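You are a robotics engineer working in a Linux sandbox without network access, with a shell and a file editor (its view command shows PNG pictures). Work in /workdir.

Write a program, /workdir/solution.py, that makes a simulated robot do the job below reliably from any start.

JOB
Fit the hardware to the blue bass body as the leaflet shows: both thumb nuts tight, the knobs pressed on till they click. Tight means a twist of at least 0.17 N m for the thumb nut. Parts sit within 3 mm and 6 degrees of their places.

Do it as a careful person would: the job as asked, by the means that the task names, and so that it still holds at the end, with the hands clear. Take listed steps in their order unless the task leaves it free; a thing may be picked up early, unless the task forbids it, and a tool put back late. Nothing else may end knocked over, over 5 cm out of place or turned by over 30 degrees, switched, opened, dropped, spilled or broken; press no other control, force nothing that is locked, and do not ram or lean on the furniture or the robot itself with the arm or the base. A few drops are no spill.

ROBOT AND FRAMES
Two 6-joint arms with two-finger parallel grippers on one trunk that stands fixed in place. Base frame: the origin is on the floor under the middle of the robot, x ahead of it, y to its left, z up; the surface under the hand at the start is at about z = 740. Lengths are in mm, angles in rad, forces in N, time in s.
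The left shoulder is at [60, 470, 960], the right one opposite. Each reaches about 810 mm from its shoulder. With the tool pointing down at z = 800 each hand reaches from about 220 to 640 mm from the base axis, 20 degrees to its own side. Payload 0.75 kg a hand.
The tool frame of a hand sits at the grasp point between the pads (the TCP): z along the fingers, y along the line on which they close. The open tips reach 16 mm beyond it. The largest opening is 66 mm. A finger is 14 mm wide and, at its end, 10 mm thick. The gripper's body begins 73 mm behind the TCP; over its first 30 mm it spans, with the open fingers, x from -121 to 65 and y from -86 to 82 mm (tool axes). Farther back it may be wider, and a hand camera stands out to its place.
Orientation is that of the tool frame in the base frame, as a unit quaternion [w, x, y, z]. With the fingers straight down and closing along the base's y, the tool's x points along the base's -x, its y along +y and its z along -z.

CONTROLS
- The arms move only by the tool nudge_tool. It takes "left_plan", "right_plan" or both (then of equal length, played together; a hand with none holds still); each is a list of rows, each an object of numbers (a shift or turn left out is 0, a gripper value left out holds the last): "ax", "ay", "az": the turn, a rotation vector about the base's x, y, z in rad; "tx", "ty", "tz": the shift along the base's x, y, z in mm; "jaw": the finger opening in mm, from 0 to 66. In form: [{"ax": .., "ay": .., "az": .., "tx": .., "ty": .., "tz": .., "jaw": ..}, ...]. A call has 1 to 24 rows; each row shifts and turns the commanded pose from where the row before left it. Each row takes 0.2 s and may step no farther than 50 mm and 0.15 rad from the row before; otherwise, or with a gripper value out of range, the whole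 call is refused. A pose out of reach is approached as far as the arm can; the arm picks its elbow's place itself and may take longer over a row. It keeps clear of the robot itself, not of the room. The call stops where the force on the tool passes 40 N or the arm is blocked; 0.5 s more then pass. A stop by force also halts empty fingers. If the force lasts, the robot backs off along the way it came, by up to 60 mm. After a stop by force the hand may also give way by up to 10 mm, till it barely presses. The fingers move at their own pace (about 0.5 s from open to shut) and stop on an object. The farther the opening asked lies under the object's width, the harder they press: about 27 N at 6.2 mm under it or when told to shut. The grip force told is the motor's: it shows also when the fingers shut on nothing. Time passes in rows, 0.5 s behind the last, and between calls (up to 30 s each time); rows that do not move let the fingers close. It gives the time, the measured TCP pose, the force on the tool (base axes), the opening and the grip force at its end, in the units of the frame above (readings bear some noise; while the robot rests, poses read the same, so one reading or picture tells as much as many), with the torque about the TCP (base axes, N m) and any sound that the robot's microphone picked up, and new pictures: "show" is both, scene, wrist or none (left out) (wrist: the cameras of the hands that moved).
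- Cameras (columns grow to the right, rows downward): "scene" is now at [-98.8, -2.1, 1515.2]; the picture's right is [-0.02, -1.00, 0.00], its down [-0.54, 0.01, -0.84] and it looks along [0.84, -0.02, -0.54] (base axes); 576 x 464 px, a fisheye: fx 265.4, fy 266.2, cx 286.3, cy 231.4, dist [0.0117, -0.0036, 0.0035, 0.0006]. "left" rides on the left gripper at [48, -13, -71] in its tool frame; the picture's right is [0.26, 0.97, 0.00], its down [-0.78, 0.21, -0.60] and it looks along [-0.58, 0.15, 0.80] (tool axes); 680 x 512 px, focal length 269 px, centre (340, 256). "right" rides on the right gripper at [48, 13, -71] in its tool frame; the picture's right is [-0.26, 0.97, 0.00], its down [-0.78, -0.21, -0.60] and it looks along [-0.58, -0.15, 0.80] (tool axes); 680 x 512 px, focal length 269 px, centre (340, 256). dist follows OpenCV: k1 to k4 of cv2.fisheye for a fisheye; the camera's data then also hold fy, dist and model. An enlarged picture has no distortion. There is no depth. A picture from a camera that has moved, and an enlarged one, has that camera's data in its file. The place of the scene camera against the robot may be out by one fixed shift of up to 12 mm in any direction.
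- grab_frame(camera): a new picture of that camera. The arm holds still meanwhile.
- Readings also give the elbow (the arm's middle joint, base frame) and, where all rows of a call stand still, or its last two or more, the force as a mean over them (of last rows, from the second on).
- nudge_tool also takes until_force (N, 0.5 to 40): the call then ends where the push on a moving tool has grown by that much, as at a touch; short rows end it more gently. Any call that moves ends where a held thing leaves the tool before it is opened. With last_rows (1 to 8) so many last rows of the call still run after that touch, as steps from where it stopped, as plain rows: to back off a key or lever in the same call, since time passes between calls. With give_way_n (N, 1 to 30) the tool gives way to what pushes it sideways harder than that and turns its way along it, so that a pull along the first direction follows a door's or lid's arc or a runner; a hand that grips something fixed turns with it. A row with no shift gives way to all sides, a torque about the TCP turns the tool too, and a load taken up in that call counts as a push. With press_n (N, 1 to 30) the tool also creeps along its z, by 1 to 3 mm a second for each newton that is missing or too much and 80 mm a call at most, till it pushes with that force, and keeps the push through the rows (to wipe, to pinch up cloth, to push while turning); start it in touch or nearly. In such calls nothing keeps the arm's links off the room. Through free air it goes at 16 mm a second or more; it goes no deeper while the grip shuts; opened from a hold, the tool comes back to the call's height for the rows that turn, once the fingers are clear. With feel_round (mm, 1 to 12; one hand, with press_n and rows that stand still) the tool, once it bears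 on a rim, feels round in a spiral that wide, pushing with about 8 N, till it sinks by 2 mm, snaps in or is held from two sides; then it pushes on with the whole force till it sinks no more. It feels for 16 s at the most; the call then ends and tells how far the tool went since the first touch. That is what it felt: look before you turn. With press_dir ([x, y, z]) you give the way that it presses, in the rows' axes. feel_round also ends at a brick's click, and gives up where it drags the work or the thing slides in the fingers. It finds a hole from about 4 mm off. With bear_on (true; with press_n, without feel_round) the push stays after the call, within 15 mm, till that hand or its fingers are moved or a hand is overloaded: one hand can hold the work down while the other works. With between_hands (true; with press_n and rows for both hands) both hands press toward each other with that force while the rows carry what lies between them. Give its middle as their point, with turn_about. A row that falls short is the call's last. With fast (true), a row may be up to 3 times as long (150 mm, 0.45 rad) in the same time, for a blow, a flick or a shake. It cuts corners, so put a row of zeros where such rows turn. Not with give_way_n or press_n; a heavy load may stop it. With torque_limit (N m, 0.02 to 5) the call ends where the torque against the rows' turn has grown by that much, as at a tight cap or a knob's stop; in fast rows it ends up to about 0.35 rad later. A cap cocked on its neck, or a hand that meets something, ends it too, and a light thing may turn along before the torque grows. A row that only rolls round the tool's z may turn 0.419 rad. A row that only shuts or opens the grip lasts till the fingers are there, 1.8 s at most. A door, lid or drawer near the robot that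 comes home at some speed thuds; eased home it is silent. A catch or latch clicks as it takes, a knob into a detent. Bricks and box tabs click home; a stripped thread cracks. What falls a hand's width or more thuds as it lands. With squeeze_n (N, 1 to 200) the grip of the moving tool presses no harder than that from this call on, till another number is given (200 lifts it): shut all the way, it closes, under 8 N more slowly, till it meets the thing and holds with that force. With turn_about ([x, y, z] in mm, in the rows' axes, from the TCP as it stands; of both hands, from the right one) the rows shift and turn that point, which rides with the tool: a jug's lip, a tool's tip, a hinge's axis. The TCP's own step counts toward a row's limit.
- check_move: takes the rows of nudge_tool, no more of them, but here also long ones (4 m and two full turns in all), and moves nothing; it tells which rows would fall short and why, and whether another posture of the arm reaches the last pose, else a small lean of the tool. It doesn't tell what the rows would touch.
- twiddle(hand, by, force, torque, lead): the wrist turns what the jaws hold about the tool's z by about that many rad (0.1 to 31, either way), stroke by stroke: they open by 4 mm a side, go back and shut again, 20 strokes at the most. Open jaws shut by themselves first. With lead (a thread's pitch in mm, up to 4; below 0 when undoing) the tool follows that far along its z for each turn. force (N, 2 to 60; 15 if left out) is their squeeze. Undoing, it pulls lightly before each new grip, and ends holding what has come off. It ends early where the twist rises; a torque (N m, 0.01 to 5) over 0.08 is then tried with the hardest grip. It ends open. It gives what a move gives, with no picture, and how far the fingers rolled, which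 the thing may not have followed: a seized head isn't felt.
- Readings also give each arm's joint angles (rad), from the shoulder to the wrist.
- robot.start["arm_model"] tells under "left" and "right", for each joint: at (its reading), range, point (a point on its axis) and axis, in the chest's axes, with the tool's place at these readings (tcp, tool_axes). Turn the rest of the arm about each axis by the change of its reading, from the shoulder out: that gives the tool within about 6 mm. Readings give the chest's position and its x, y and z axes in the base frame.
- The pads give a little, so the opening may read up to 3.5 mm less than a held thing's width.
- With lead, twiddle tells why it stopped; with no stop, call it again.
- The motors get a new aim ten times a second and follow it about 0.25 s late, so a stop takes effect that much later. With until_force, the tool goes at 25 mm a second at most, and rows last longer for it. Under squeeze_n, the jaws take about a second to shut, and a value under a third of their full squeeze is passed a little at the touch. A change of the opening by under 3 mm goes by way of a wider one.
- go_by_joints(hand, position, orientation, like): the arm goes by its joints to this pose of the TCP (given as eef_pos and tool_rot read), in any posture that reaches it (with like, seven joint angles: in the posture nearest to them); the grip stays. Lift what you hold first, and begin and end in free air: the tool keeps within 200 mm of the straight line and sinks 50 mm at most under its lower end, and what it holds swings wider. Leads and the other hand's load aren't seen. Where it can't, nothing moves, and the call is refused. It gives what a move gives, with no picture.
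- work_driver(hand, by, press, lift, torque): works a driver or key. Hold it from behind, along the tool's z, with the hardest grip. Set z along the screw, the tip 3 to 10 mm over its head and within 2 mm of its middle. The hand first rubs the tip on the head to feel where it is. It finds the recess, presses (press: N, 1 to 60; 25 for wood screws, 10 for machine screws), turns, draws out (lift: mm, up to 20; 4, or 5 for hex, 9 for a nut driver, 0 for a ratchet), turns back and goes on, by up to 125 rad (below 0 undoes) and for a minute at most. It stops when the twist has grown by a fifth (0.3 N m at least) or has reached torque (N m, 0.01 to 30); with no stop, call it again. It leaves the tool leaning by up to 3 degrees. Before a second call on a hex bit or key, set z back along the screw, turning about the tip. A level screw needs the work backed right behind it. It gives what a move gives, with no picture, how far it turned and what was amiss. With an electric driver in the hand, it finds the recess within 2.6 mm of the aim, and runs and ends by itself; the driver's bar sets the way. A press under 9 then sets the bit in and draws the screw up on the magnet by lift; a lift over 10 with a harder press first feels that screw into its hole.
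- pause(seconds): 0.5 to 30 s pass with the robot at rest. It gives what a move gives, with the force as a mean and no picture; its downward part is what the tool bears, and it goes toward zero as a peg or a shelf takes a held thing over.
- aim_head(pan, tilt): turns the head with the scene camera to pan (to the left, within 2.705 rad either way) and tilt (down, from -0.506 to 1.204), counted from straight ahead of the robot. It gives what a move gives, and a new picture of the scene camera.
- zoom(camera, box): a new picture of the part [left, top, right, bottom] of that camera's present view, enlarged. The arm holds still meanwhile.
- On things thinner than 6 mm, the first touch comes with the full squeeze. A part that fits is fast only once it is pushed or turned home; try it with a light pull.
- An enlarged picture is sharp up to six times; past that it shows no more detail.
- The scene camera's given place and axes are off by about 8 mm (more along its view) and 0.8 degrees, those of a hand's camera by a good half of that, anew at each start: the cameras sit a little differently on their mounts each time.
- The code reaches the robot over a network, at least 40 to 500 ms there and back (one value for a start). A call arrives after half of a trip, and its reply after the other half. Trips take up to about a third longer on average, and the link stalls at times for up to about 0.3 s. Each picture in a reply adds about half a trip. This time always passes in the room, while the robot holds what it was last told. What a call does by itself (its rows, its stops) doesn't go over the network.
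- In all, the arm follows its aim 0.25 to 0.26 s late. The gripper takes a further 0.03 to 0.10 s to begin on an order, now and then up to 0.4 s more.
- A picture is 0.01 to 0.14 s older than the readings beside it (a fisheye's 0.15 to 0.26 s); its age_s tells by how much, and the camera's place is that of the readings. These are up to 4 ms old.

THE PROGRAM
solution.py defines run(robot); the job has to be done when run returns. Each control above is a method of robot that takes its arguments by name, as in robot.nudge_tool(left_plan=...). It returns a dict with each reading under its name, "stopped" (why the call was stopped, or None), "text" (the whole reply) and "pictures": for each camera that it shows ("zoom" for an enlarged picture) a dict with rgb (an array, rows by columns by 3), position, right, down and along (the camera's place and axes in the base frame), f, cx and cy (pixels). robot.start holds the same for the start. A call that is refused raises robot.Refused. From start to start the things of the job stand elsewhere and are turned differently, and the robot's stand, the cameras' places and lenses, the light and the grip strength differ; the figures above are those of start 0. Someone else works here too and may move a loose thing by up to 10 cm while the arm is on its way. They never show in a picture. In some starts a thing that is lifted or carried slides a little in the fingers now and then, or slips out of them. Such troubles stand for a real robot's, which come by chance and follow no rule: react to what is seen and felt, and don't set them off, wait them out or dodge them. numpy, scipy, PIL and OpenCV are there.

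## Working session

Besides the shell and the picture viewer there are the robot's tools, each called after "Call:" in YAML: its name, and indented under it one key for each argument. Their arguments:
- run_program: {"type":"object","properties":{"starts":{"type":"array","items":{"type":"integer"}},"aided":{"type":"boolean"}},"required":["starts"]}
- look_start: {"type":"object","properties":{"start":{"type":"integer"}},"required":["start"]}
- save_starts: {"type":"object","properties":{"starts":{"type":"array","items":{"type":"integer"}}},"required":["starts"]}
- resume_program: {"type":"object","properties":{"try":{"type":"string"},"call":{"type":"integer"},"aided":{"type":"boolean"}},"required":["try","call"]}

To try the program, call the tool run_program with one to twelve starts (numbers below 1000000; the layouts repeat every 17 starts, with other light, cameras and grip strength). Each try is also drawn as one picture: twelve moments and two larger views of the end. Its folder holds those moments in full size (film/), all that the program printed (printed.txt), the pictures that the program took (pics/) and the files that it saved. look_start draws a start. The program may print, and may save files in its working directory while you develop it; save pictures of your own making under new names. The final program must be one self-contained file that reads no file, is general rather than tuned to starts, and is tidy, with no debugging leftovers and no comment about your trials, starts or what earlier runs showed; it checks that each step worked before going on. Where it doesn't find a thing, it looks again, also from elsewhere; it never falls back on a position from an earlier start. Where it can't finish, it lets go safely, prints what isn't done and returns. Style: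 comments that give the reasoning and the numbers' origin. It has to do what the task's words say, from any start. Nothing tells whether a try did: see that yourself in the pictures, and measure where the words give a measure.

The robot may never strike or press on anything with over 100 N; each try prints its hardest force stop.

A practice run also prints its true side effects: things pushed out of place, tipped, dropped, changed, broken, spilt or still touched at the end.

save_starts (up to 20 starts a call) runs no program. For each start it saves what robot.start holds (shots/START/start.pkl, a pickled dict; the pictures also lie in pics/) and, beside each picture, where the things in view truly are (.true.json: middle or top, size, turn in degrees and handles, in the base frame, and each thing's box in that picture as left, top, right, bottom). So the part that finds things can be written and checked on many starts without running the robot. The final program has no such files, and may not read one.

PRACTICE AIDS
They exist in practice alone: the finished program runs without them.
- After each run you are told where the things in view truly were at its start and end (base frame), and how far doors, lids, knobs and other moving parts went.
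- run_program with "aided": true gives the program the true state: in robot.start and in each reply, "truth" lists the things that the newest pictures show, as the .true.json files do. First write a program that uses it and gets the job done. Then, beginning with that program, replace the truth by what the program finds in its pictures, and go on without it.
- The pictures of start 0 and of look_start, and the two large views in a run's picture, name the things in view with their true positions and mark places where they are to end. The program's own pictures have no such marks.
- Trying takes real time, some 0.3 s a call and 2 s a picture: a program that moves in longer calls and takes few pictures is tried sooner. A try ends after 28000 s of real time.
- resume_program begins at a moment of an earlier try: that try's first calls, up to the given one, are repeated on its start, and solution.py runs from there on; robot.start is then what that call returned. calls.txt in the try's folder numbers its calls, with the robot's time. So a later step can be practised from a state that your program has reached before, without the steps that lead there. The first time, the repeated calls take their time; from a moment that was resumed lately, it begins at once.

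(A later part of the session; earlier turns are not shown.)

```bash
cd /workdir && cat src/50_cal* src/55_bench* src/60_rig*
```

```text
# ---------------------------------------------------------------------------
# Self-calibration
# ---------------------------------------------------------------------------

class Calibration:
    """Estimates, from all fits of the body's pockets and of the fingertips so far, the
    body's pose and for each arm its joint offsets and the seat of its camera."""

    # The tool is read 2 to 6 degrees off, and a camera sits about 4 mm and 0.4 degrees off.
    ARM_SPREAD = np.r_[np.radians([1.5, 1.0, 1.0, 2.5, 2.5, 2.5]), [4.5] * 3, np.radians([0.5] * 3)]
    BODY_SPREAD = np.r_[15, 15, 4, 1e-4, 1e-4, np.radians(3)]  # it lies flat on the bench
    # What the model leaves unexplained in one picture of the body, or of the fingers.
    BODY_SLACK = spread(0.2, 0.08)
    FINGER_SLACK = spread(0.12, 0.15)

    def __init__(self, arms, body):
        self.arms = list(arms)
        self.body = self.first_body = body
        self.sigma = np.r_[self.BODY_SPREAD, self.ARM_SPREAD, self.ARM_SPREAD]
        self.state = np.zeros(len(self.sigma))
        self.cov = np.diag(self.sigma ** 2)
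        self.sightings = []

    def expect(self, arm, q):
        """The body's pose in the camera's frame at the joint angles q (the tool's pose if q
        is None), and how that twists with the state."""
        H = np.zeros((6, len(self.state)))
        k = 6 + 12 * self.arms.index(arm)
        if q is None:
            seen = inverse(arm.mount)
        else:
            tool, axes, pivots = arm.chain(q + arm.offsets)
            seen = inverse(tool @ arm.mount) @ self.body
            H[:, :6] = np.eye(6)
            H[:, k:k + 6] = -adjoint(inverse(self.body)) @ np.vstack([np.cross(pivots, axes).T, axes.T])
        H[:, k + 6:k + 12] = -adjoint(inverse(seen))
        return seen, H

    def uncertainty(self, arm, q):
        H = self.expect(arm, q)[1]
        return H @ self.cov @ H.T + 9 * (self.FINGER_SLACK if q is None else self.BODY_SLACK)

    def add(self, arm, q, camera, fit):
        soften = np.linalg.inv(np.eye(6) + fit.information @ (self.FINGER_SLACK if q is None else self.BODY_SLACK))
        self.sightings.append((arm, q, inverse(camera) @ fit.T, soften @ fit.information, soften @ fit.pull))
        for _ in range(3):
            self.improve()

    def improve(self):
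        """One Gauss-Newton step; sightings that disagree with the rest count less."""
        normal, pull = np.diag(self.sigma ** -2), -self.state / self.sigma ** 2
        for n, (arm, q, seen, information, own_pull) in enumerate(self.sightings):
            expected, H = self.expect(arm, q)
            error = to_twist(inverse(seen) @ expected)
            weight = 1.0 if n == len(self.sightings) - 1 else 1 / (1 + error @ information @ error / 30)
            normal += weight * H.T @ information @ H
            pull += weight * H.T @ (own_pull - information @ error)
        self.cov = np.linalg.inv(normal)
        self.state += self.cov @ pull
        self.body = self.first_body @ from_twist(self.state[:6])
        for arm, values in zip(self.arms, self.state[6:].reshape(2, 12)):
            arm.offsets = values[:6].copy()
            arm.mount = arm.given_mount @ from_twist(values[6:])



# ---------------------------------------------------------------------------
# The bench: where the body lies, what else stands on it, and how high
# ---------------------------------------------------------------------------

BENCH = 740.0  # its height as the task gives it; the calibration refines it


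class Grid:
    """Square cells over all that the arms can reach."""

    def __init__(self, cell):
        self.cell, self.corner = cell, np.array([100.0, -900.0])
        xs, ys = np.arange(self.corner[0], 900, cell), np.arange(self.corner[1], 650, cell)
        self.xy = np.stack(np.meshgrid(xs, ys, indexing="ij"), -1)
        self.shape = self.xy.shape[:2]

    def index(self, points):
        cells = np.rint((np.asarray(points)[..., :2] - self.corner) / self.cell).astype(int)
        return tuple(np.moveaxis(np.clip(cells, 0, np.array(self.shape) - 1), -1, 0))

    def polygon(self, points, convex=True):
        """The cells under a polygon, or under the convex hull of some points."""
        cells = np.rint((points[:, 1::-1] - self.corner[::-1]) / self.cell * 16).astype(np.int32)
        return cv2.fillPoly(np.zeros(self.shape, np.uint8), [cv2.convexHull(cells) if convex else cells], 1, shift=4) > 0

    def distance(self, cells):
        """Each cell's distance in mm from the nearest of the given ones."""
        return cv2.distanceTransform((~cells).astype(np.uint8), cv2.DIST_L2, 5) * self.cell

    def seen(self, view, image, z):
        """What an image of the view holds for each cell at the level z; zero out of sight."""
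        lens = np.array([[view.f, 0, view.centre[0] - 0.5], [0, view.f, view.centre[1] - 0.5], [0, 0, 1]])
        plane = np.array([[0, self.cell, self.corner[0]], [self.cell, 0, self.corner[1]], [0, 0, z], [0, 0, 1]])
        H = lens @ inverse(view.camera)[:3] @ plane
        values = cv2.warpPerspective(image, H, self.shape[::-1], flags=cv2.INTER_NEAREST | cv2.WARP_INVERSE_MAP)
        values[np.add.outer(H[2, 1] * np.arange(self.shape[0]), H[2, 0] * np.arange(self.shape[1])) + H[2, 2] < 1] = 0
        return values


def tint(colours):
    """Logarithms of red and of blue against green, which light and shade leave alone."""
    logs = np.log(colours + 3)
    return logs[..., 0] - logs[..., 1], logs[..., 2] - logs[..., 1]


def find_body(views, level):
    """Slides and turns the body's outline over the blue in each view, laid out from above.
    Gives the best pose and the share of the pattern that agrees there."""
    grid, half, middle = Grid(5.0), 58, np.array([0.0, 95.0])
    pattern = np.zeros((2 * half + 1,) * 2, np.float32)

    def fill(polygon, value):
        cv2.fillPoly(pattern, [np.rint((polygon - middle)[:, ::-1] / grid.cell + half).astype(np.int32)], value)

    fill(BODY_OUTLINE[:, :2], 1)
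    pattern[(ndimage.distance_transform_edt(pattern == 0) < 5) & (pattern == 0)] = -1
    for x, y, a, b in [*POCKETS.values(), NECK_POCKET]:
        fill(np.array([(-a, -b), (a, -b), (a, b), (-a, b)]) / 2 + (x, y), -1)
    maps = []
    for view in views:
        red, blue = tint(view.smooth)
        maps.append(grid.seen(view, np.where(blue - red > 0.5, 1, -1).astype(np.float32) * view.open, level))
    evidence = np.clip(np.sum(maps, 0) / 1.5, -1, 1)
    best = (-1.0, None)
    for degrees in range(0, 360, 3):
        turn = cv2.getRotationMatrix2D((half, half), degrees, 1)
        kernel = cv2.warpAffine(pattern, turn, pattern.shape) / abs(pattern).sum()
        score = cv2.filter2D(evidence, -1, kernel, borderType=cv2.BORDER_CONSTANT)
        cell = np.unravel_index(score.argmax(), score.shape)
        if score[cell] > best[0]:
            best = (score[cell], flat_pose(*grid.xy[cell], level, np.radians(degrees)) @ flat_pose(*-middle))
    return best[1], best[0]


class Spot:
    """Something that lies about: its middle, the direction and size of its footprint, its colour."""

    def __init__(self, xy, z, colour):
        (x, y), (a, b), degrees = cv2.minAreaRect(xy.astype(np.float32))
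        self.xy, self.middle, self.colour = xy, np.array([x, y, z]), colour
        self.yaw = np.radians(degrees + 90 * (b > a))
        self.size = np.array([max(a, b), min(a, b)])

    def unlike(self, kind):
        """How badly it matches a kind of part; below 1 is a fair match. What is hidden behind
        a thing counts to its footprint, so too large a one weighs less than too small a one."""
        excess = self.size - kind.size[:2]
        return np.sum(np.where(excess > 0, excess / 30, -excess / (6 + 0.15 * kind.size[:2]))) + (self.colour != kind.colour)


class Bench:
    """Wherever a view shows the bench's own colour, nothing stands in the line of sight. So
    several views carve out the free space, and what is left are the things, of whatever sort."""

    LEVELS = [0, 8, 16, 22, 28, 34, 45, 60, 80, 110, 140, 170, 200, 250]
    UNKNOWN = 400.0
    WALL_GAP = 15.0  # the bench stands about 20 mm off the walls

    def __init__(self, views, body):
        self.grid = grid = Grid(2.0)
        self.level = body[2, 3] - BODY_HEIGHT
        from_body = grid.distance(grid.polygon(apply(body, BODY_OUTLINE), False))
        colours = [self.relative_colours(view, views, (from_body > 20) & (from_body < 120)) for view in views]
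        masks = [self.bare(view, colour) for view, colour in zip(views, colours)]
        free = [sum(grid.seen(view, mask, self.level + z) for view, mask in zip(views, masks)) > 0 for z in self.LEVELS]
        self.top = grid.polygon(grid.xy[self.largest(free[0])])
        self.inland = grid.distance(~self.top)
        standing = ~free[1] & (self.inland > 7) & (from_body > 6)
        tallest = self.tallest(standing)
        self.loose = np.select([seen | (tallest <= z) for seen, z in zip(free, self.LEVELS)], self.LEVELS, self.UNKNOWN)
        front = np.cumsum(self.top, 0) == 0  # between the bench and the robot, which keeps clear of itself
        self.loose[(grid.distance(self.top) > self.WALL_GAP) & ~(front & self.top.any(0))] = self.UNKNOWN
        labels, count = ndimage.label(ndimage.binary_opening(standing, np.ones((4, 4))))
        tops = [grid.seen(view, np.dstack([colour, view.open]), self.level + 15) for view, colour in zip(views, colours)]
        self.spots = [Spot(grid.xy[labels == k], self.level, self.colour_at(tops, labels == k))
                      for k in range(1, count + 1) if (labels == k).sum() * grid.cell ** 2 < 12000]

    def tallest(self, standing):
        """Bounds the heights where no view shows the bench behind a thing. Nothing stands
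        over 3.5 times as high as it is wide, and what is over 130 mm wide and long is a
        leaflet: a tent card, which leans back by 28 degrees and so rises less than 2.2 in 1."""
        inside = self.grid.distance(~standing)
        labels, count = ndimage.label(standing)
        half_widths = np.r_[0, ndimage.maximum(inside, labels, np.arange(1, count + 1))]
        cards = half_widths[labels] > 65
        behind_foot = ndimage.maximum_filter1d(np.cumsum(cards, 0) * self.grid.cell, 41, axis=1)
        return np.where(cards, 2.2 * behind_foot, 7 * ndimage.maximum_filter(inside, 25) * standing)

    @staticmethod
    def largest(cells):
        labels = ndimage.label(cells)[0]
        return labels == 1 + np.bincount(labels.ravel())[1:].argmax()

    def relative_colours(self, view, views, round_body):
        """Red tint, blue tint and brightness against the bench as this camera renders it."""
        bench = np.vstack([self.grid.seen(other, other.smooth, self.level)[round_body & (self.grid.seen(other, other.open, self.level) > 0)]
                           for other in views if other.arm is view.arm])
        soft = cv2.GaussianBlur(view.smooth, (0, 0), 0.8)
        tints = [own - np.median(usual) for own, usual in zip(tint(soft), tint(bench))]
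        return np.dstack(tints + [view.smooth.mean(2) / np.median(bench.mean(1))]).astype(np.float32)

    @staticmethod
    def bare(view, colour):
        """The pixels that show the bench. Grey things are 0.15 less green than it is; gloss
        takes up to 0.07 off it, and shadows up to two thirds of its brightness."""
        red, blue, brightness = np.moveaxis(colour, -1, 0)
        like = (abs((red + blue) / 2 + 0.02) < 0.1) & (abs(red - blue) < 0.15) & (brightness > 0.33) & (brightness < 1.8)
        # A flat line of sight would turn a small error of the camera's pose into a large one.
        pixels = np.dstack(np.meshgrid(*map(np.arange, like.shape[::-1])))
        steep = np.linalg.norm(view.on_level(pixels, BENCH) - view.camera[:3, 3], axis=2) < 2 * (view.camera[2, 3] - BENCH)
        labels = ndimage.label(ndimage.binary_opening(like & steep & (view.open > 0), np.ones((5, 5))))[0]
        return ndimage.binary_erosion((labels > 0) & (np.bincount(labels.ravel())[labels] > 400), np.ones((3, 3))).astype(np.uint8)

    @staticmethod
    def colour_at(tops, cells):
        core = ndimage.binary_erosion(cells, iterations=2)
        samples = np.vstack([top[core if core.any() else cells] for top in tops])
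        red, blue, brightness = samples[samples[:, 3] >= samples[:, 3].max(), :3].T
        if np.percentile(red - blue, 75) > 0.5:  # quartiles, as glare bleaches a thing in some of the views
            return "brass"
        return "dark" if np.percentile(brightness, 25) < 1.0 and np.median(red + blue) > 0 else "light"

    def take(self, spot):
        """Forgets a spot, once the part on it is known by its shape."""
        self.spots.remove(spot)
        self.loose[self.grid.distance(self.grid.polygon(spot.xy)) < 9] = 0


class Obstacles:
    """Distances from all that stands on the bench: the unknown things, the body with its
    pegs, and the known parts as (kind, pose)."""

    def __init__(self, bench, body, parts):
        grid = self.grid = bench.grid
        heights = bench.loose + bench.level
        pieces = [apply(body, turned([(3, 0), (3, 12.4)], x, y, 8)) for x, y in PEGS]
        for piece in pieces + [apply(T, piece) for kind, T in parts for piece in kind.shape.pieces]:
            np.maximum(heights, bench.level + 2 * np.ceil((piece[:, 2].max() - bench.level) / 2 - 0.2), heights, where=grid.polygon(piece))
        np.maximum(heights, bench.level + BODY_HEIGHT, heights, where=grid.polygon(apply(body, BODY_OUTLINE), False))
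        self.levels = np.unique(heights)
        self.distances = np.stack([grid.distance(heights >= z) for z in self.levels], -1)

    def around(self, points):
        """The least distance of the points from anything."""
        over = np.maximum(points[:, 2:] - self.levels, 0)
        return np.hypot(self.distances[self.grid.index(points)], over).min()

    def beside(self, points):
        """The least distance sideways, from the things that stand higher than a point."""
        return np.where(self.levels > points[:, 2:] + 0.5, self.distances[self.grid.index(points)], 99).min()


# ---------------------------------------------------------------------------
# The robot: moving, gripping and looking
# ---------------------------------------------------------------------------

OPEN = 66.0
FULL = 200  # the value of squeeze_n that lifts the limit
TCP = np.zeros(3)


def tolerance(across, along, degrees):
    return np.r_[across, across, along, np.radians([degrees] * 3)]


class Trouble(Exception):
    """A step went wrong in a way that a new attempt may mend."""


class Rig:
    def __init__(self, robot):
        self.robot = robot
        self.lenses = robot.start["pictures"]
        self.left, self.right = self.arms = [Arm(side, robot.start) for side in ("left", "right")]
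        self.clicks = 0

    def call(self, control, **arguments):
        try:
            reply = getattr(self.robot, control)(**arguments)
        except self.robot.Refused as refusal:
            raise Trouble(f"a call was refused: {refusal}") from refusal
        if "left_eef_pos" in reply:
            for arm in self.arms:
                arm.read(reply)
        self.clicks += "click" in reply["text"]
        return reply

    def play(self, arm, rows, **options):
        """Runs rows, 24 at a time. A stop makes the measured pose the commanded one; unless
        the options ask for it, it means a collision or a lost part."""
        for k in range(0, len(rows), 24):
            reply = self.call("nudge_tool", **{arm.side + "_plan": rows[k:k + 24]}, **options)
            if reply["stopped"]:
                arm.rebase()
                if options.keys() & {"feel_round", "torque_limit"}:
                    break
                raise Trouble(reply["stopped"])
        return reply

    def follow(self, arm, path, jaw=None, free=True, pace=0.11, **options):
        """Moves through a list of joint angles, `pace` rad a row. Only a move in free air
        tells the arm's lag."""
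        commands, before = [], arm.q
        for q in path:
            count = int(abs(q - before).max() / pace) + 1
            commands += [arm.command_for(before + (q - before) * (k + 1) / count, before) for k in range(count)]
            last, before = before, q
        rows = arm.rows_to(commands, 3 if options.get("fast") else 1)
        if jaw is not None:
            rows[0]["jaw"] = float(jaw)
        reply = self.play(arm, rows, **options)
        if free:
            arm.learn_lag(last)
        return reply

    def line(self, arm, T, step=8.0, **options):
        """Moves the tool straight to T, `step` mm a row."""
        start, path = arm.tool(), [arm.q]
        change = to_twist(inverse(start) @ T)
        count = int(np.linalg.norm(change[:3]) / step) + 1
        for k in range(count):
            path.append(arm.joints_for(start @ from_twist(change * (k + 1) / count), path[-1], easy=False))
            if path[-1] is None:
                raise Trouble("a straight move is out of reach")
        return self.follow(arm, path[1:], **options)

    def settle(self, arm, T, within, point=TCP):
        """Corrects until a point of the tool, and its turn, lie within the tolerance."""
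        for _ in range(8):
            if (abs(arm.error(T, point)) < within).all():
                return True
            self.follow(arm, [arm.correction(T, point, within)])
        return (abs(arm.error(T, point)) < 2 * within).all()

    def set_jaw(self, arm, width, **options):
        return self.play(arm, [{"jaw": float(width)}, {}], **options)

    def look(self, arm, points=None, margin=8, mask=True):
        """A view from the hand's camera, enlarged round the points if there are any."""
        if points is None:
            picture = self.call("grab_frame", camera=arm.side)["pictures"][arm.side]
        else:
            whole = View(self.lenses[arm.side], arm.tool() @ arm.mount)
            pixels, depth = whole.project(points)
            full = np.array(whole.open.shape[::-1], float)
            low, high = np.clip(pixels.min(0), 0, full), np.clip(pixels.max(0), 0, full)
            # At over 5 pixels a mm, knurls and chamfers would spoil the match with the plain shapes.
            scale = whole.f / depth.mean()
            size = full * np.clip(((high - low + 2 * margin * scale) / full).max(), np.clip(scale / 5.2, 1 / 6, 0.95), 0.95)
            corner = np.clip((low + high - size) / 2, 0, full - size)
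            box = [int(v) for v in np.r_[corner, corner + size]]
            picture = self.call("zoom", camera=arm.side, box=box)["pictures"]["zoom"]
        q = arm.joints_at(picture)
        view = View(picture, arm.tool(q) @ arm.mount)
        view.arm, view.q = arm, q
        if mask:
            self.hide_fingers(arm, view)
        return view

    @staticmethod
    def hide_fingers(arm, view):
        for piece in finger_pieces(arm.width):
            view.hide(apply(view.camera @ inverse(arm.mount), piece), 2 + 0.003 * view.f)
```

```bash
cd /workdir && cat src/70_plan* src/80_job*
```

```text
# ---------------------------------------------------------------------------
# Planning grips and routes
# ---------------------------------------------------------------------------

HOVER = 55.0  # from this high over a grip the camera sees the part clear of the fingers
RANDOM = np.random.default_rng(0)
GAZE = unit(np.array([-0.26, 0, 1]))  # the middle of what the open fingers leave in sight (tool axes)


def alike(kind, T):
    """The poses in which a part looks as it does at T."""
    count = kind.turns or 12
    return [T @ flat_pose(yaw=2 * np.pi * k / count) for k in range(count)]


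class Grip:
    """The fingers come to `start`, open by `opening`, and hold the part at T, shut to `width`.
    Both are poses of the tool in the part's frame; they differ if the fingers come askew and
    turn the part square to them. The lowest corner of their tips is level with `point`."""

    def __init__(self, point, heading, tilt, skew, width, pad=PAD[0]):
        # The hold is 4 mm up the pads; leaning lowers a corner of their 10 mm wide tips.
        self.point = point + (0, 0, 4 * np.cos(tilt) + 5 * abs(np.sin(tilt)))
        self.T, self.start = (pose(self.point - axes @ (pad, 0, TIP - 4), axes)
                              for axes in (tool_axes(heading, tilt), tool_axes(heading + skew, tilt)))
        self.width, self.tilt, self.skew = width, tilt, skew
        self.span = (width + 14 * abs(np.sin(skew))) / np.cos(skew)
        self.opening = min(OPEN, self.span + 12)
        self.cost = 5 * abs(tilt) + 6 * abs(skew)


@functools.cache
def grips(kind, final):
    """The ways to hold a part. A final grip is the one that fits it, so it is nearly upright and
    leaves room for the seat's rim; for a nut, which the wrist turns, it is on the wrist's axis."""
    rounds = np.radians(np.arange(0, 360, 15))
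    if final and kind is NUT:
        return [Grip(kind.hold, heading, 0, 0, kind.width, pad=0.3) for heading in rounds]
    tilts = np.radians([0, 10, -10, 20, -20] + [24, -24, 27, -27, 30, -30, 33, -35, 36, 40] * (not final))
    hold = kind.hold if final or kind is PLATE else np.minimum(kind.hold, (99, 99, 5.5))
    found = []
    for across in (0, 1) if kind.turns and not final else [kind.across]:
        width, length = kind.size[across], kind.size[1 - across]
        headings = np.pi / 2 * (1 - across) + np.array([0, np.pi]) if kind.turns else rounds
        # Beyond the diagonal, the fingers would turn the part the wrong way.
        skews = [s for s in np.radians([0, 15, -15, 30, -30, 45, -45]) if abs(s) < np.arctan2(length, width) - 0.15]
        shifts = [k * min(0.3 * length, 20) * np.eye(3)[1 - across] for k in (0, 1, -1)]
        if final or not kind.turns:
            skews, shifts = [0], shifts[:1]
        if not final and kind not in (BRIDGE, PLATE):
            shifts += [shift + (0, 0, 2.5) for shift in shifts]
        for heading, tilt, skew, shift in itertools.product(headings, tilts, skews, shifts):
            grip = Grip(hold + shift, heading, tilt, skew, width)
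            grip.cost += 2.5 * np.count_nonzero(shift)
            if grip.span < OPEN - 8:
                found.append(grip)
    return sorted(found, key=lambda grip: grip.cost)


class Planner:
    """`whim` is added at random to the grips' costs, so that a new attempt goes another way."""

    def __init__(self, bench, body, obstacles, whim):
        self.bench, self.body, self.obstacles, self.whim = bench, body, obstacles, whim

    def strain(self, arm, T, jaw):
        """The cost of working at T: infinite if it can't be done, else growing with a lack of
        room and with an elbow that is nearly straight or a wrist near its end."""
        if not arm.may_reach(T):
            return np.inf
        hand = self.obstacles.around(apply(T, HAND))
        fingers = self.obstacles.beside(apply(T, finger_points(jaw)))
        q = arm.joints_for(T) if hand > 3 and fingers > 1 else None
        if q is None or arm.joints_for(raised(T, HOVER), q) is None:
            return np.inf
        return max(0, 22 - hand) / 3 + max(0, 8 - fingers) / 1.5 + 5 * max(0, 0.9 - q[2]) + 2 * max(0, abs(q[5]) - 2.2)

    def picks(self, arm, P, rated):
        """The best of some grips on a part at P. Both lists hold cost and grip, the best first."""
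        found = []
        for cost, grip in rated:
            if len(found) >= 16 and cost > found[0][0] + 3:
                break
            cost += self.strain(arm, P @ grip.start, grip.opening) + self.whim * RANDOM.random()
            if cost < np.inf:
                found = sorted(found + [(cost, grip)], key=lambda pick: pick[0])
        return found[:16]

    def placing(self, arm, kind, grip, goal):
        """The cost of bringing a part to the goal in this grip, and the turn that suits best."""
        return min(((self.strain(arm, T @ grip.T, grip.width + 2), T) for T in alike(kind, goal)), key=lambda pair: pair[0])

    def fitting_grips(self, arm, kind, goal):
        """The final grips that can bring a part to its goal, with their costs, the best first."""
        known, rated = {}, []
        for grip in grips(kind, True):
            key = grip if kind.turns else grip.tilt
            if key not in known:
                known[key] = self.placing(arm, kind, grip, goal)[0]
            rated.append((grip.cost + known[key], grip))
        return sorted((pair for pair in rated if pair[0] < np.inf), key=lambda pair: pair[0])

    def free_places(self, kind, arms):
        """Poses for a part on the bare bench or on the body's flat face, those first that have
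        most room and that the arms reach with most ease."""
        grid = self.bench.grid
        face = grid.distance(~grid.polygon(apply(self.body, BODY_OUTLINE), False)) > 14
        for x, y, a, b in [*POCKETS.values(), NECK_POCKET]:
            face &= ~grid.polygon(apply(self.body, corners((x - a / 2 - 6, x + a / 2 + 6), (y - b / 2 - 6, y + b / 2 + 6), [0])))
        ease = np.max([abs(np.linalg.norm(grid.xy - arm.shoulder[:2], axis=2) - 400) for arm in arms], 0)
        spots = []
        for flat, z in ((self.bench.inland > 20, self.bench.level), (face, self.body[2, 3])):
            room = np.minimum(grid.distance(~flat) + 20, self.obstacles.distances[..., np.searchsorted(self.obstacles.levels, z + 1)])
            score = np.where(flat & (room > 20) & (ease < 250), ease - 2 * np.minimum(room, 60), np.inf)[::10, ::10]
            spots += [(value, xy, z, flat) for value, xy in zip(score.ravel(), grid.xy[::10, ::10].reshape(-1, 2)) if value < np.inf]
        for _, xy, z, flat in sorted(spots, key=lambda spot: spot[0] + 10 * self.whim * RANDOM.random()):
            for degrees in range(0, 360 // kind.turns, 20) if kind.turns else [0]:
                T = flat_pose(*xy, z, np.radians(degrees)) @ flat_pose(*-kind.middle[:2])
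                under = apply(T, kind.points[kind.points[:, 2] == 0])
                if flat[grid.index(under)].all() and self.obstacles.beside(under) > 14:
                    yield T

    def relay(self, arm, kind, picks, fitter, fitting):
        """The cost, grip and place of the best way to set a part down where the fitting arm
        can take it in one of the fitting grips."""
        best, count = (np.inf, None, None), 0
        for place in itertools.islice(self.free_places(kind, (arm, fitter)), 600):
            onward = self.picks(fitter, place, fitting[:24])
            for cost, grip in picks if onward else ():
                if cost + onward[0][0] < best[0]:
                    placing, end = self.placing(arm, kind, grip, place)
                    best = min(best, (cost + placing + onward[0][0], grip, end), key=lambda option: option[0])
            count += best[0] < np.inf
            if count > (40 if kind.turns else 3):
                break
        return best

    def viewpoint(self, arm, target, distance):
        """A pose of the tool from which its camera looks at the target, as steeply as it can,
        and from farther off if there is no room."""
        bearing = np.arctan2(*(target - arm.shoulder)[1::-1])
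        points = np.vstack([HAND, finger_points(OPEN)])
        for stretch, tilt, turn in corners((1, 1.3, 1.7), (0, 20, -20, 35, 50), (0, 45, -45, 90, -90, 135, -135)):
            axes = tool_axes(bearing + np.radians(turn), np.radians(tilt))
            T = pose(target - axes @ (GAZE * distance * stretch + arm.mount[:3, 3]), axes)
            if self.obstacles.around(apply(T, points)) > 25 and arm.joints_for(T) is not None:
                return T
        return None

    def route(self, arm, goal, points):
        """Joint angles that lead to the goal with room round the given points of the tool's
        frame: by as low a way as there is, drawn in toward the robot if need be."""
        start, end = arm.tool(), arm.joints_for(goal, easy=False)
        if end is None:
            raise Trouble("a pose is out of reach")
        at_ends = min(self.obstacles.around(apply(T, points)) for T in (start, goal))
        home = np.array([340.0, 0.6 * arm.shoulder[1]])
        for room, inward, lift in corners((20, 6), (0, 0.35, 0.8), (-np.inf, 0, 25, 50, 80, 120, 170)):
            level, legs = max(start[2, 3], goal[2, 3]) + lift, []
            for T, q in ((start, arm.q), (goal, end)):
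                rise = max(0, level - T[2, 3])
                ways = [raised(T, z) for z in np.linspace(0, rise, int(rise / 60) + 2)[1:]]
                ways += [flat_pose(*inward * (home - T[:2, 3])) @ ways[-1]] * int(inward > 0)
                legs.append([arm.joints_for(way, q, easy=False) for way in ways if not np.allclose(way, T, atol=2)])
            path = legs[0] + legs[1][::-1] + [end]
            if all(q is not None for q in path) and self.clear(arm, path, points, min(room, at_ends - 3)):
                return path
        raise Trouble("no clear route")

    def clear(self, arm, path, points, needed):
        for a, b in zip([arm.q] + path, path):
            for q in np.linspace(a, b, int((abs(b - a) / (1, 1, 1, 2, 2, 4)).max() / 0.025) + 2)[1:]:
                if self.obstacles.around(apply(arm.tool(q), points)) < needed:
                    return False
        return True


# ---------------------------------------------------------------------------
# Getting to know the bench, and finding the parts on it
# ---------------------------------------------------------------------------

class Part:
    def __init__(self, kind, T):
        self.kind, self.T = kind, T


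class Workshop:
    """What is known of the bench, the body and the parts, and the ways to look at them."""

    # Poses for the survey: x, distance from the middle line, heading toward the arm's own
    # side, tilt. They keep the hand between the shoulders, where no wall can stand, and well
    # above all that stands on the bench. The last is where the arm waits.
    SURVEY = [(300, 110, 0, -10), (440, 130, -20, 5), (530, 260, -30, 5), (530, 420, 0, 0),
              (430, 440, 90, -10), (400, 440, -90, -15), (310, 400, 0, -10)]
    SURVEY_HEIGHT = 280.0

    def __init__(self, robot):
        self.rig = Rig(robot)
        self.seats, self.loose, self.held = leaflet(), [], None
        self.body = self.bench = self.planner = None
        self.whim = 0.0

    def waiting_pose(self, arm, station=-1):
        x, y, heading, tilt = self.SURVEY[station]
        side = np.sign(arm.shoulder[1])
        return pose((x, side * y, BENCH + self.SURVEY_HEIGHT), tool_axes(side * np.radians(heading), np.radians(tilt)))

    def park(self, arm):
        if self.planner is None:
            self.rig.follow(arm, [arm.joints_for(self.waiting_pose(arm))], OPEN)
        elif np.linalg.norm(arm.tool()[:3, 3] - self.waiting_pose(arm)[:3, 3]) > 40:
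            self.travel(arm, self.waiting_pose(arm))

    def survey(self, shift=(0, 0)):
        """Looks over the whole bench with both hands and maps it anew."""
        views = []
        for arm in self.rig.arms:
            self.park(arm)
        for arm in self.rig.arms:
            for station in range(len(self.SURVEY)):
                q = arm.joints_for(flat_pose(*shift) @ self.waiting_pose(arm, station), easy=False)
                if q is not None:
                    self.rig.follow(arm, [q], OPEN)
                    views.append(self.rig.look(arm))
        if self.body is None:
            self.calibrate(views)
            for view in views:
                view.camera = view.arm.tool(view.q) @ view.arm.mount
                self.rig.hide_fingers(view.arm, view)
        self.bench, self.loose = Bench(views, self.body), []
        self.update()
        drawmap(self.bench)  #dev
        self.take_stock()

    def calibrate(self, views):
        body, agreement = find_body([view for view in views if view.arm is self.rig.right], BENCH + BODY_HEIGHT)
        note("body", tw(body), agreement)  #dev
        if agreement < 0.3:
            raise Trouble("the body is not in sight")
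        calibration, pockets = Calibration(self.rig.arms, body), pocket_edges(POCKETS)
        for arm in self.rig.arms[::-1]:
            stations, seen, jaws = self.stations(arm, calibration.body, pockets), 0, [30, OPEN]
            while stations and (seen < 6 or jaws and seen < 12):
                # The nearest view comes first, then always the one that tells most.
                telling = [(seen > 0) * np.linalg.slogdet(calibration.uncertainty(arm, q))[1] - 6 * np.log(distance)
                           for q, distance in stations]
                q, distance = stations.pop(int(np.argmax(telling)))
                self.rig.follow(arm, [q], OPEN)
                cov = calibration.uncertainty(arm, arm.q)
                view = self.rig.look(arm, apply(calibration.body, pockets.points), 15 + 2 * np.sqrt(cov.diagonal().max()))
                fit = Fit([view], pockets, calibration.body, cov)
                note("body", len(stations), distance, fit.support, fit.count, tw(inverse(calibration.body) @ fit.T)); draw(fit, [view], "body")  #dev
                if fit.support > 0.75 and fit.count > 100:
                    calibration.add(arm, view.q, view.camera, fit)
                    seen += 1
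                if jaws and self.sight_fingers(arm, jaws[0], calibration):
                    jaws.pop(0)
            self.park(arm)
            note("offsets", np.degrees(arm.offsets), tw(inverse(arm.given_mount) @ arm.mount), calibration.body[:3, 3])  #dev
            if seen < 4 or len(jaws) > 1:
                raise Trouble("the cameras can't be calibrated")
        self.body = calibration.body

    def sight_fingers(self, arm, jaw, calibration):
        """The fingertips tell where the camera sits, if they stand out from what is behind them."""
        if jaw != OPEN:
            self.rig.set_jaw(arm, jaw)
        fingers = finger_edges(arm.width)
        view = self.rig.look(arm, apply(arm.tool(), fingers.points), 8, mask=False)
        view.camera = arm.mount
        fit = Fit([view], fingers, np.eye(4), calibration.uncertainty(arm, None))
        note("finger", fit.support, tw(fit.T)); draw(fit, [view], "finger")  #dev
        if fit.support > 0.9:
            calibration.add(arm, None, view.camera, fit)
        return fit.support > 0.9

    def stations(self, arm, body, pockets):
        """Postures over the near side of the bench that have most of the pockets in sight."""
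        view, found = View(self.rig.lenses[arm.side], arm.mount), []
        self.rig.hide_fingers(arm, view)
        points = apply(body, pockets.points[::4])
        bearing = np.arctan2(*(points.mean(0) - arm.shoulder)[1::-1])
        for swing, reach, height in corners((-0.3, 0, 0.3), (330, 440, 540), (130, 220)):
            position = np.r_[arm.shoulder[:2] + reach * np.array([np.cos(bearing + swing), np.sin(bearing + swing)]), body[2, 3] + height]
            for turn, tilt, _ in np.radians(corners((0, 45, -45, 90, -90, 140, -140), (-20, 5, 30, 45), [0])):
                T = pose(position, tool_axes(bearing + turn, tilt))
                if T[0, 3] < points[:, 0].mean() + 40 and abs(T[1, 3]) < 450 and view.shows(apply(inverse(T), points)).mean() > 0.75:
                    q = arm.joints_for(T)
                    if q is not None:
                        found.append((q, np.linalg.norm(apply(T, arm.mount[:3, 3]) - points.mean(0))))
        return found

    def fitted(self):
        return [seat for seat in self.seats if seat.part is not None]

    def update(self, without=None):
        """Renews the planner's obstacles, leaving out the part that is to be taken."""
        parts = [(part.kind, part.T) for part in self.loose if part is not without]
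        parts += [(seat.kind, self.body @ seat.part) for seat in self.fitted()]
        self.planner = Planner(self.bench, self.body, Obstacles(self.bench, self.body, parts), self.whim)

    def travel(self, arm, T):
        """Takes the hand to T, open unless it holds a part, while the other arm waits aside."""
        for other in self.rig.arms:
            if other is not arm and not np.allclose(T, self.waiting_pose(arm)):
                self.park(other)
        holding = self.held is not None and self.held.arm is arm
        points = [HAND, finger_points(arm.width if holding else OPEN)] + ([apply(self.held.T, self.held.kind.points)] if holding else [])
        self.rig.follow(arm, self.planner.route(arm, T, np.vstack(points)), None if holding else OPEN)

    def nearer_arm(self, point):
        """The right arm does the fitting, so it is preferred by 100 mm."""
        return min(self.rig.arms, key=lambda arm: np.linalg.norm(point[:2] - arm.shoulder[:2]) - 100 * (arm is self.rig.right))

    def lacking(self):
        """The kinds of which more are still to be fitted than are known to lie about."""
        wanted, known = [seat.kind for seat in self.seats if seat.part is None], [part.kind for part in self.loose]
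        return [kind for kind in dict.fromkeys(wanted) if wanted.count(kind) > known.count(kind)]

    def take_stock(self):
        """Has a close look at the spots that may be parts, the fair matches first."""
        waiting = sorted(self.bench.spots, key=lambda spot: spot.middle[1])
        for limit in (1.0, 1.8, 3.0):
            for spot in list(waiting):
                if any(spot.unlike(kind) < limit for kind in self.lacking()):
                    waiting.remove(spot)
                    part = self.inspect(spot, [kind for kind in self.lacking() if spot.unlike(kind) < 3])
                    if part:
                        self.bench.take(spot)
                        self.loose.append(part)
                        self.update()

    def inspect(self, spot, kinds):
        """Gives the part on a spot, if it is of one of these kinds."""
        arm, length = self.nearer_arm(spot.middle), max(kind.size[0] for kind in kinds)
        T = self.planner.viewpoint(arm, spot.middle, 150 + 0.5 * length)
        if T is None:
            return None
        self.travel(arm, T)
        view = self.rig.look(arm, spot.middle + turned([(length / 2, 0), (length / 2, 20)]), 12)
        fits = []
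        for kind in kinds:
            # The footprint of a small part tells little about its turn.
            turns = {SADDLE: range(0, 180, 30), BATTERY: (0, 25, -25, 180, 205, 155)}.get(kind, (0, 180)[:1 + (kind.turns == 1)])
            cov = spread((6, 6, 1.5), (0.5, 0.5, 0.01 if not kind.turns else 10 if len(turns) > 2 else 5))
            for turn in np.radians(turns):
                guess = flat_pose(*spot.middle, spot.yaw + turn) @ flat_pose(*-kind.middle[:2])
                fits.append((Fit([view], kind.shape, guess, cov), kind))
        fit, kind = max(fits, key=lambda pair: pair[0].support)
        note("inspect", kind.name, arm.side, "%.1f" % spot.unlike(kind), {k.name: round(max(float(f.support) for f, j in fits if j is k), 2) for k in kinds}, fit.count, tw(fit.T)); draw(fit, [view], "inspect_" + kind.name)  #dev
        return Part(kind, flat_pose(*fit.T[:2, 3], spot.middle[2], yaw_of(fit.T))) if self.convincing(fit) else None

    @staticmethod
    def convincing(fit):
        return fit.support > 0.48 and fit.count > 20

    def sight(self, arm, shape, T, cov, hidden=(), tag=""):
        """Fits a shape to an enlarged picture of the place where it is expected."""
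        view = self.rig.look(arm, apply(T, shape.points), 10)
        for piece in hidden:
            view.hide(piece, 2)
        fit = Fit([view], shape, T, cov)
        note(tag, fit.support, fit.count, tw(inverse(T) @ fit.T)); draw(fit, [view], tag)  #dev
        return fit

    def held_pieces(self, arm):
        return [apply(arm.tool() @ self.held.T, piece) for piece in self.held.kind.shape.pieces] if self.held else []

    def landmarks(self):
        """The body as it looks by now: its empty pockets and the parts fitted so far."""
        fitted = self.fitted()
        empty = [name for name, (x, y, _, _) in POCKETS.items() if not any(np.allclose(s.pose()[:2, 3], (x, y), atol=5) for s in fitted)]
        marks = [pocket_edges([name]).marks for name in empty] + [moved(s.part, s.kind.shape.marks) for s in fitted if s.kind in (PICKUP, REST)]
        pieces = [apply(s.part, piece) for s in fitted for piece in s.kind.shape.pieces if s.kind in (REST, PLATE)]
        screens = [apply(s.part, piece) for s in fitted for piece in s.kind.shape.pieces if s.kind not in (REST, PLATE)]
        return Shape(pieces, marks, 2.5, screens)

    def sight_body(self, arm):
        """Finds the body anew from where the hand is. That follows any shift of it, and takes
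        up what the calibration has left of the arm's errors in this posture."""
        view, landmarks = self.rig.look(arm), self.landmarks()
        for piece in self.held_pieces(arm):
            view.hide(piece, 4)
        if len(landmarks.edges(view, self.body)) < 40:
            return self.body
        for cov in (spread((1.5, 1.5, 0.8), (0.25, 0.25, 0.5)), spread((8, 8, 0.8), (0.25, 0.25, 3))):
            fit = Fit([view], landmarks, self.body, cov)
            note("landmarks", fit.support, fit.count, tw(inverse(self.body) @ fit.T), "sd", deg6(np.sqrt(np.diag(fit.cov)))); draw(fit, [view], "landmarks")  #dev
            if fit.support > 0.6:
                self.body = flat_pose(*fit.T[:2, 3], self.body[2, 3], yaw_of(fit.T))
                return fit.T
        raise Trouble("the body is not where it was")

    def seat_view(self, arm, body, seat):
        """An enlarged view of a seat, in the body's frame, with the parts round it masked."""
        T = body @ seat.pose()
        view = self.rig.look(arm, apply(T, seat.kind.points), 10)
        others = [apply(body @ other.part, piece) for other in self.fitted() if other is not seat for piece in other.kind.shape.pieces]
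        for piece in [piece for piece in others if piece[:, 2].max() > apply(T, seat.kind.middle)[2]] + self.held_pieces(arm):
            view.hide(piece, 2)
        view.camera = inverse(body) @ view.camera
        return view

    @staticmethod
    def fit_seated(views, seat, guess, mm, degrees):
        kind = seat.kind
        shape = Shape(kind.shape.pieces, [kind.shape.marks], kind.shape.step, floor=-guess[2, 3] - 4)
        fit = Fit(views, shape, guess, spread(mm, (degrees, degrees, degrees if kind.turns else 0.01)))
        note("seated", kind.name, fit.support, fit.count, tw(inverse(guess) @ fit.T), "sd", deg6(np.sqrt(np.diag(fit.cov)))); draw(fit, views, "seat_" + kind.name)  #dev
        return fit
```

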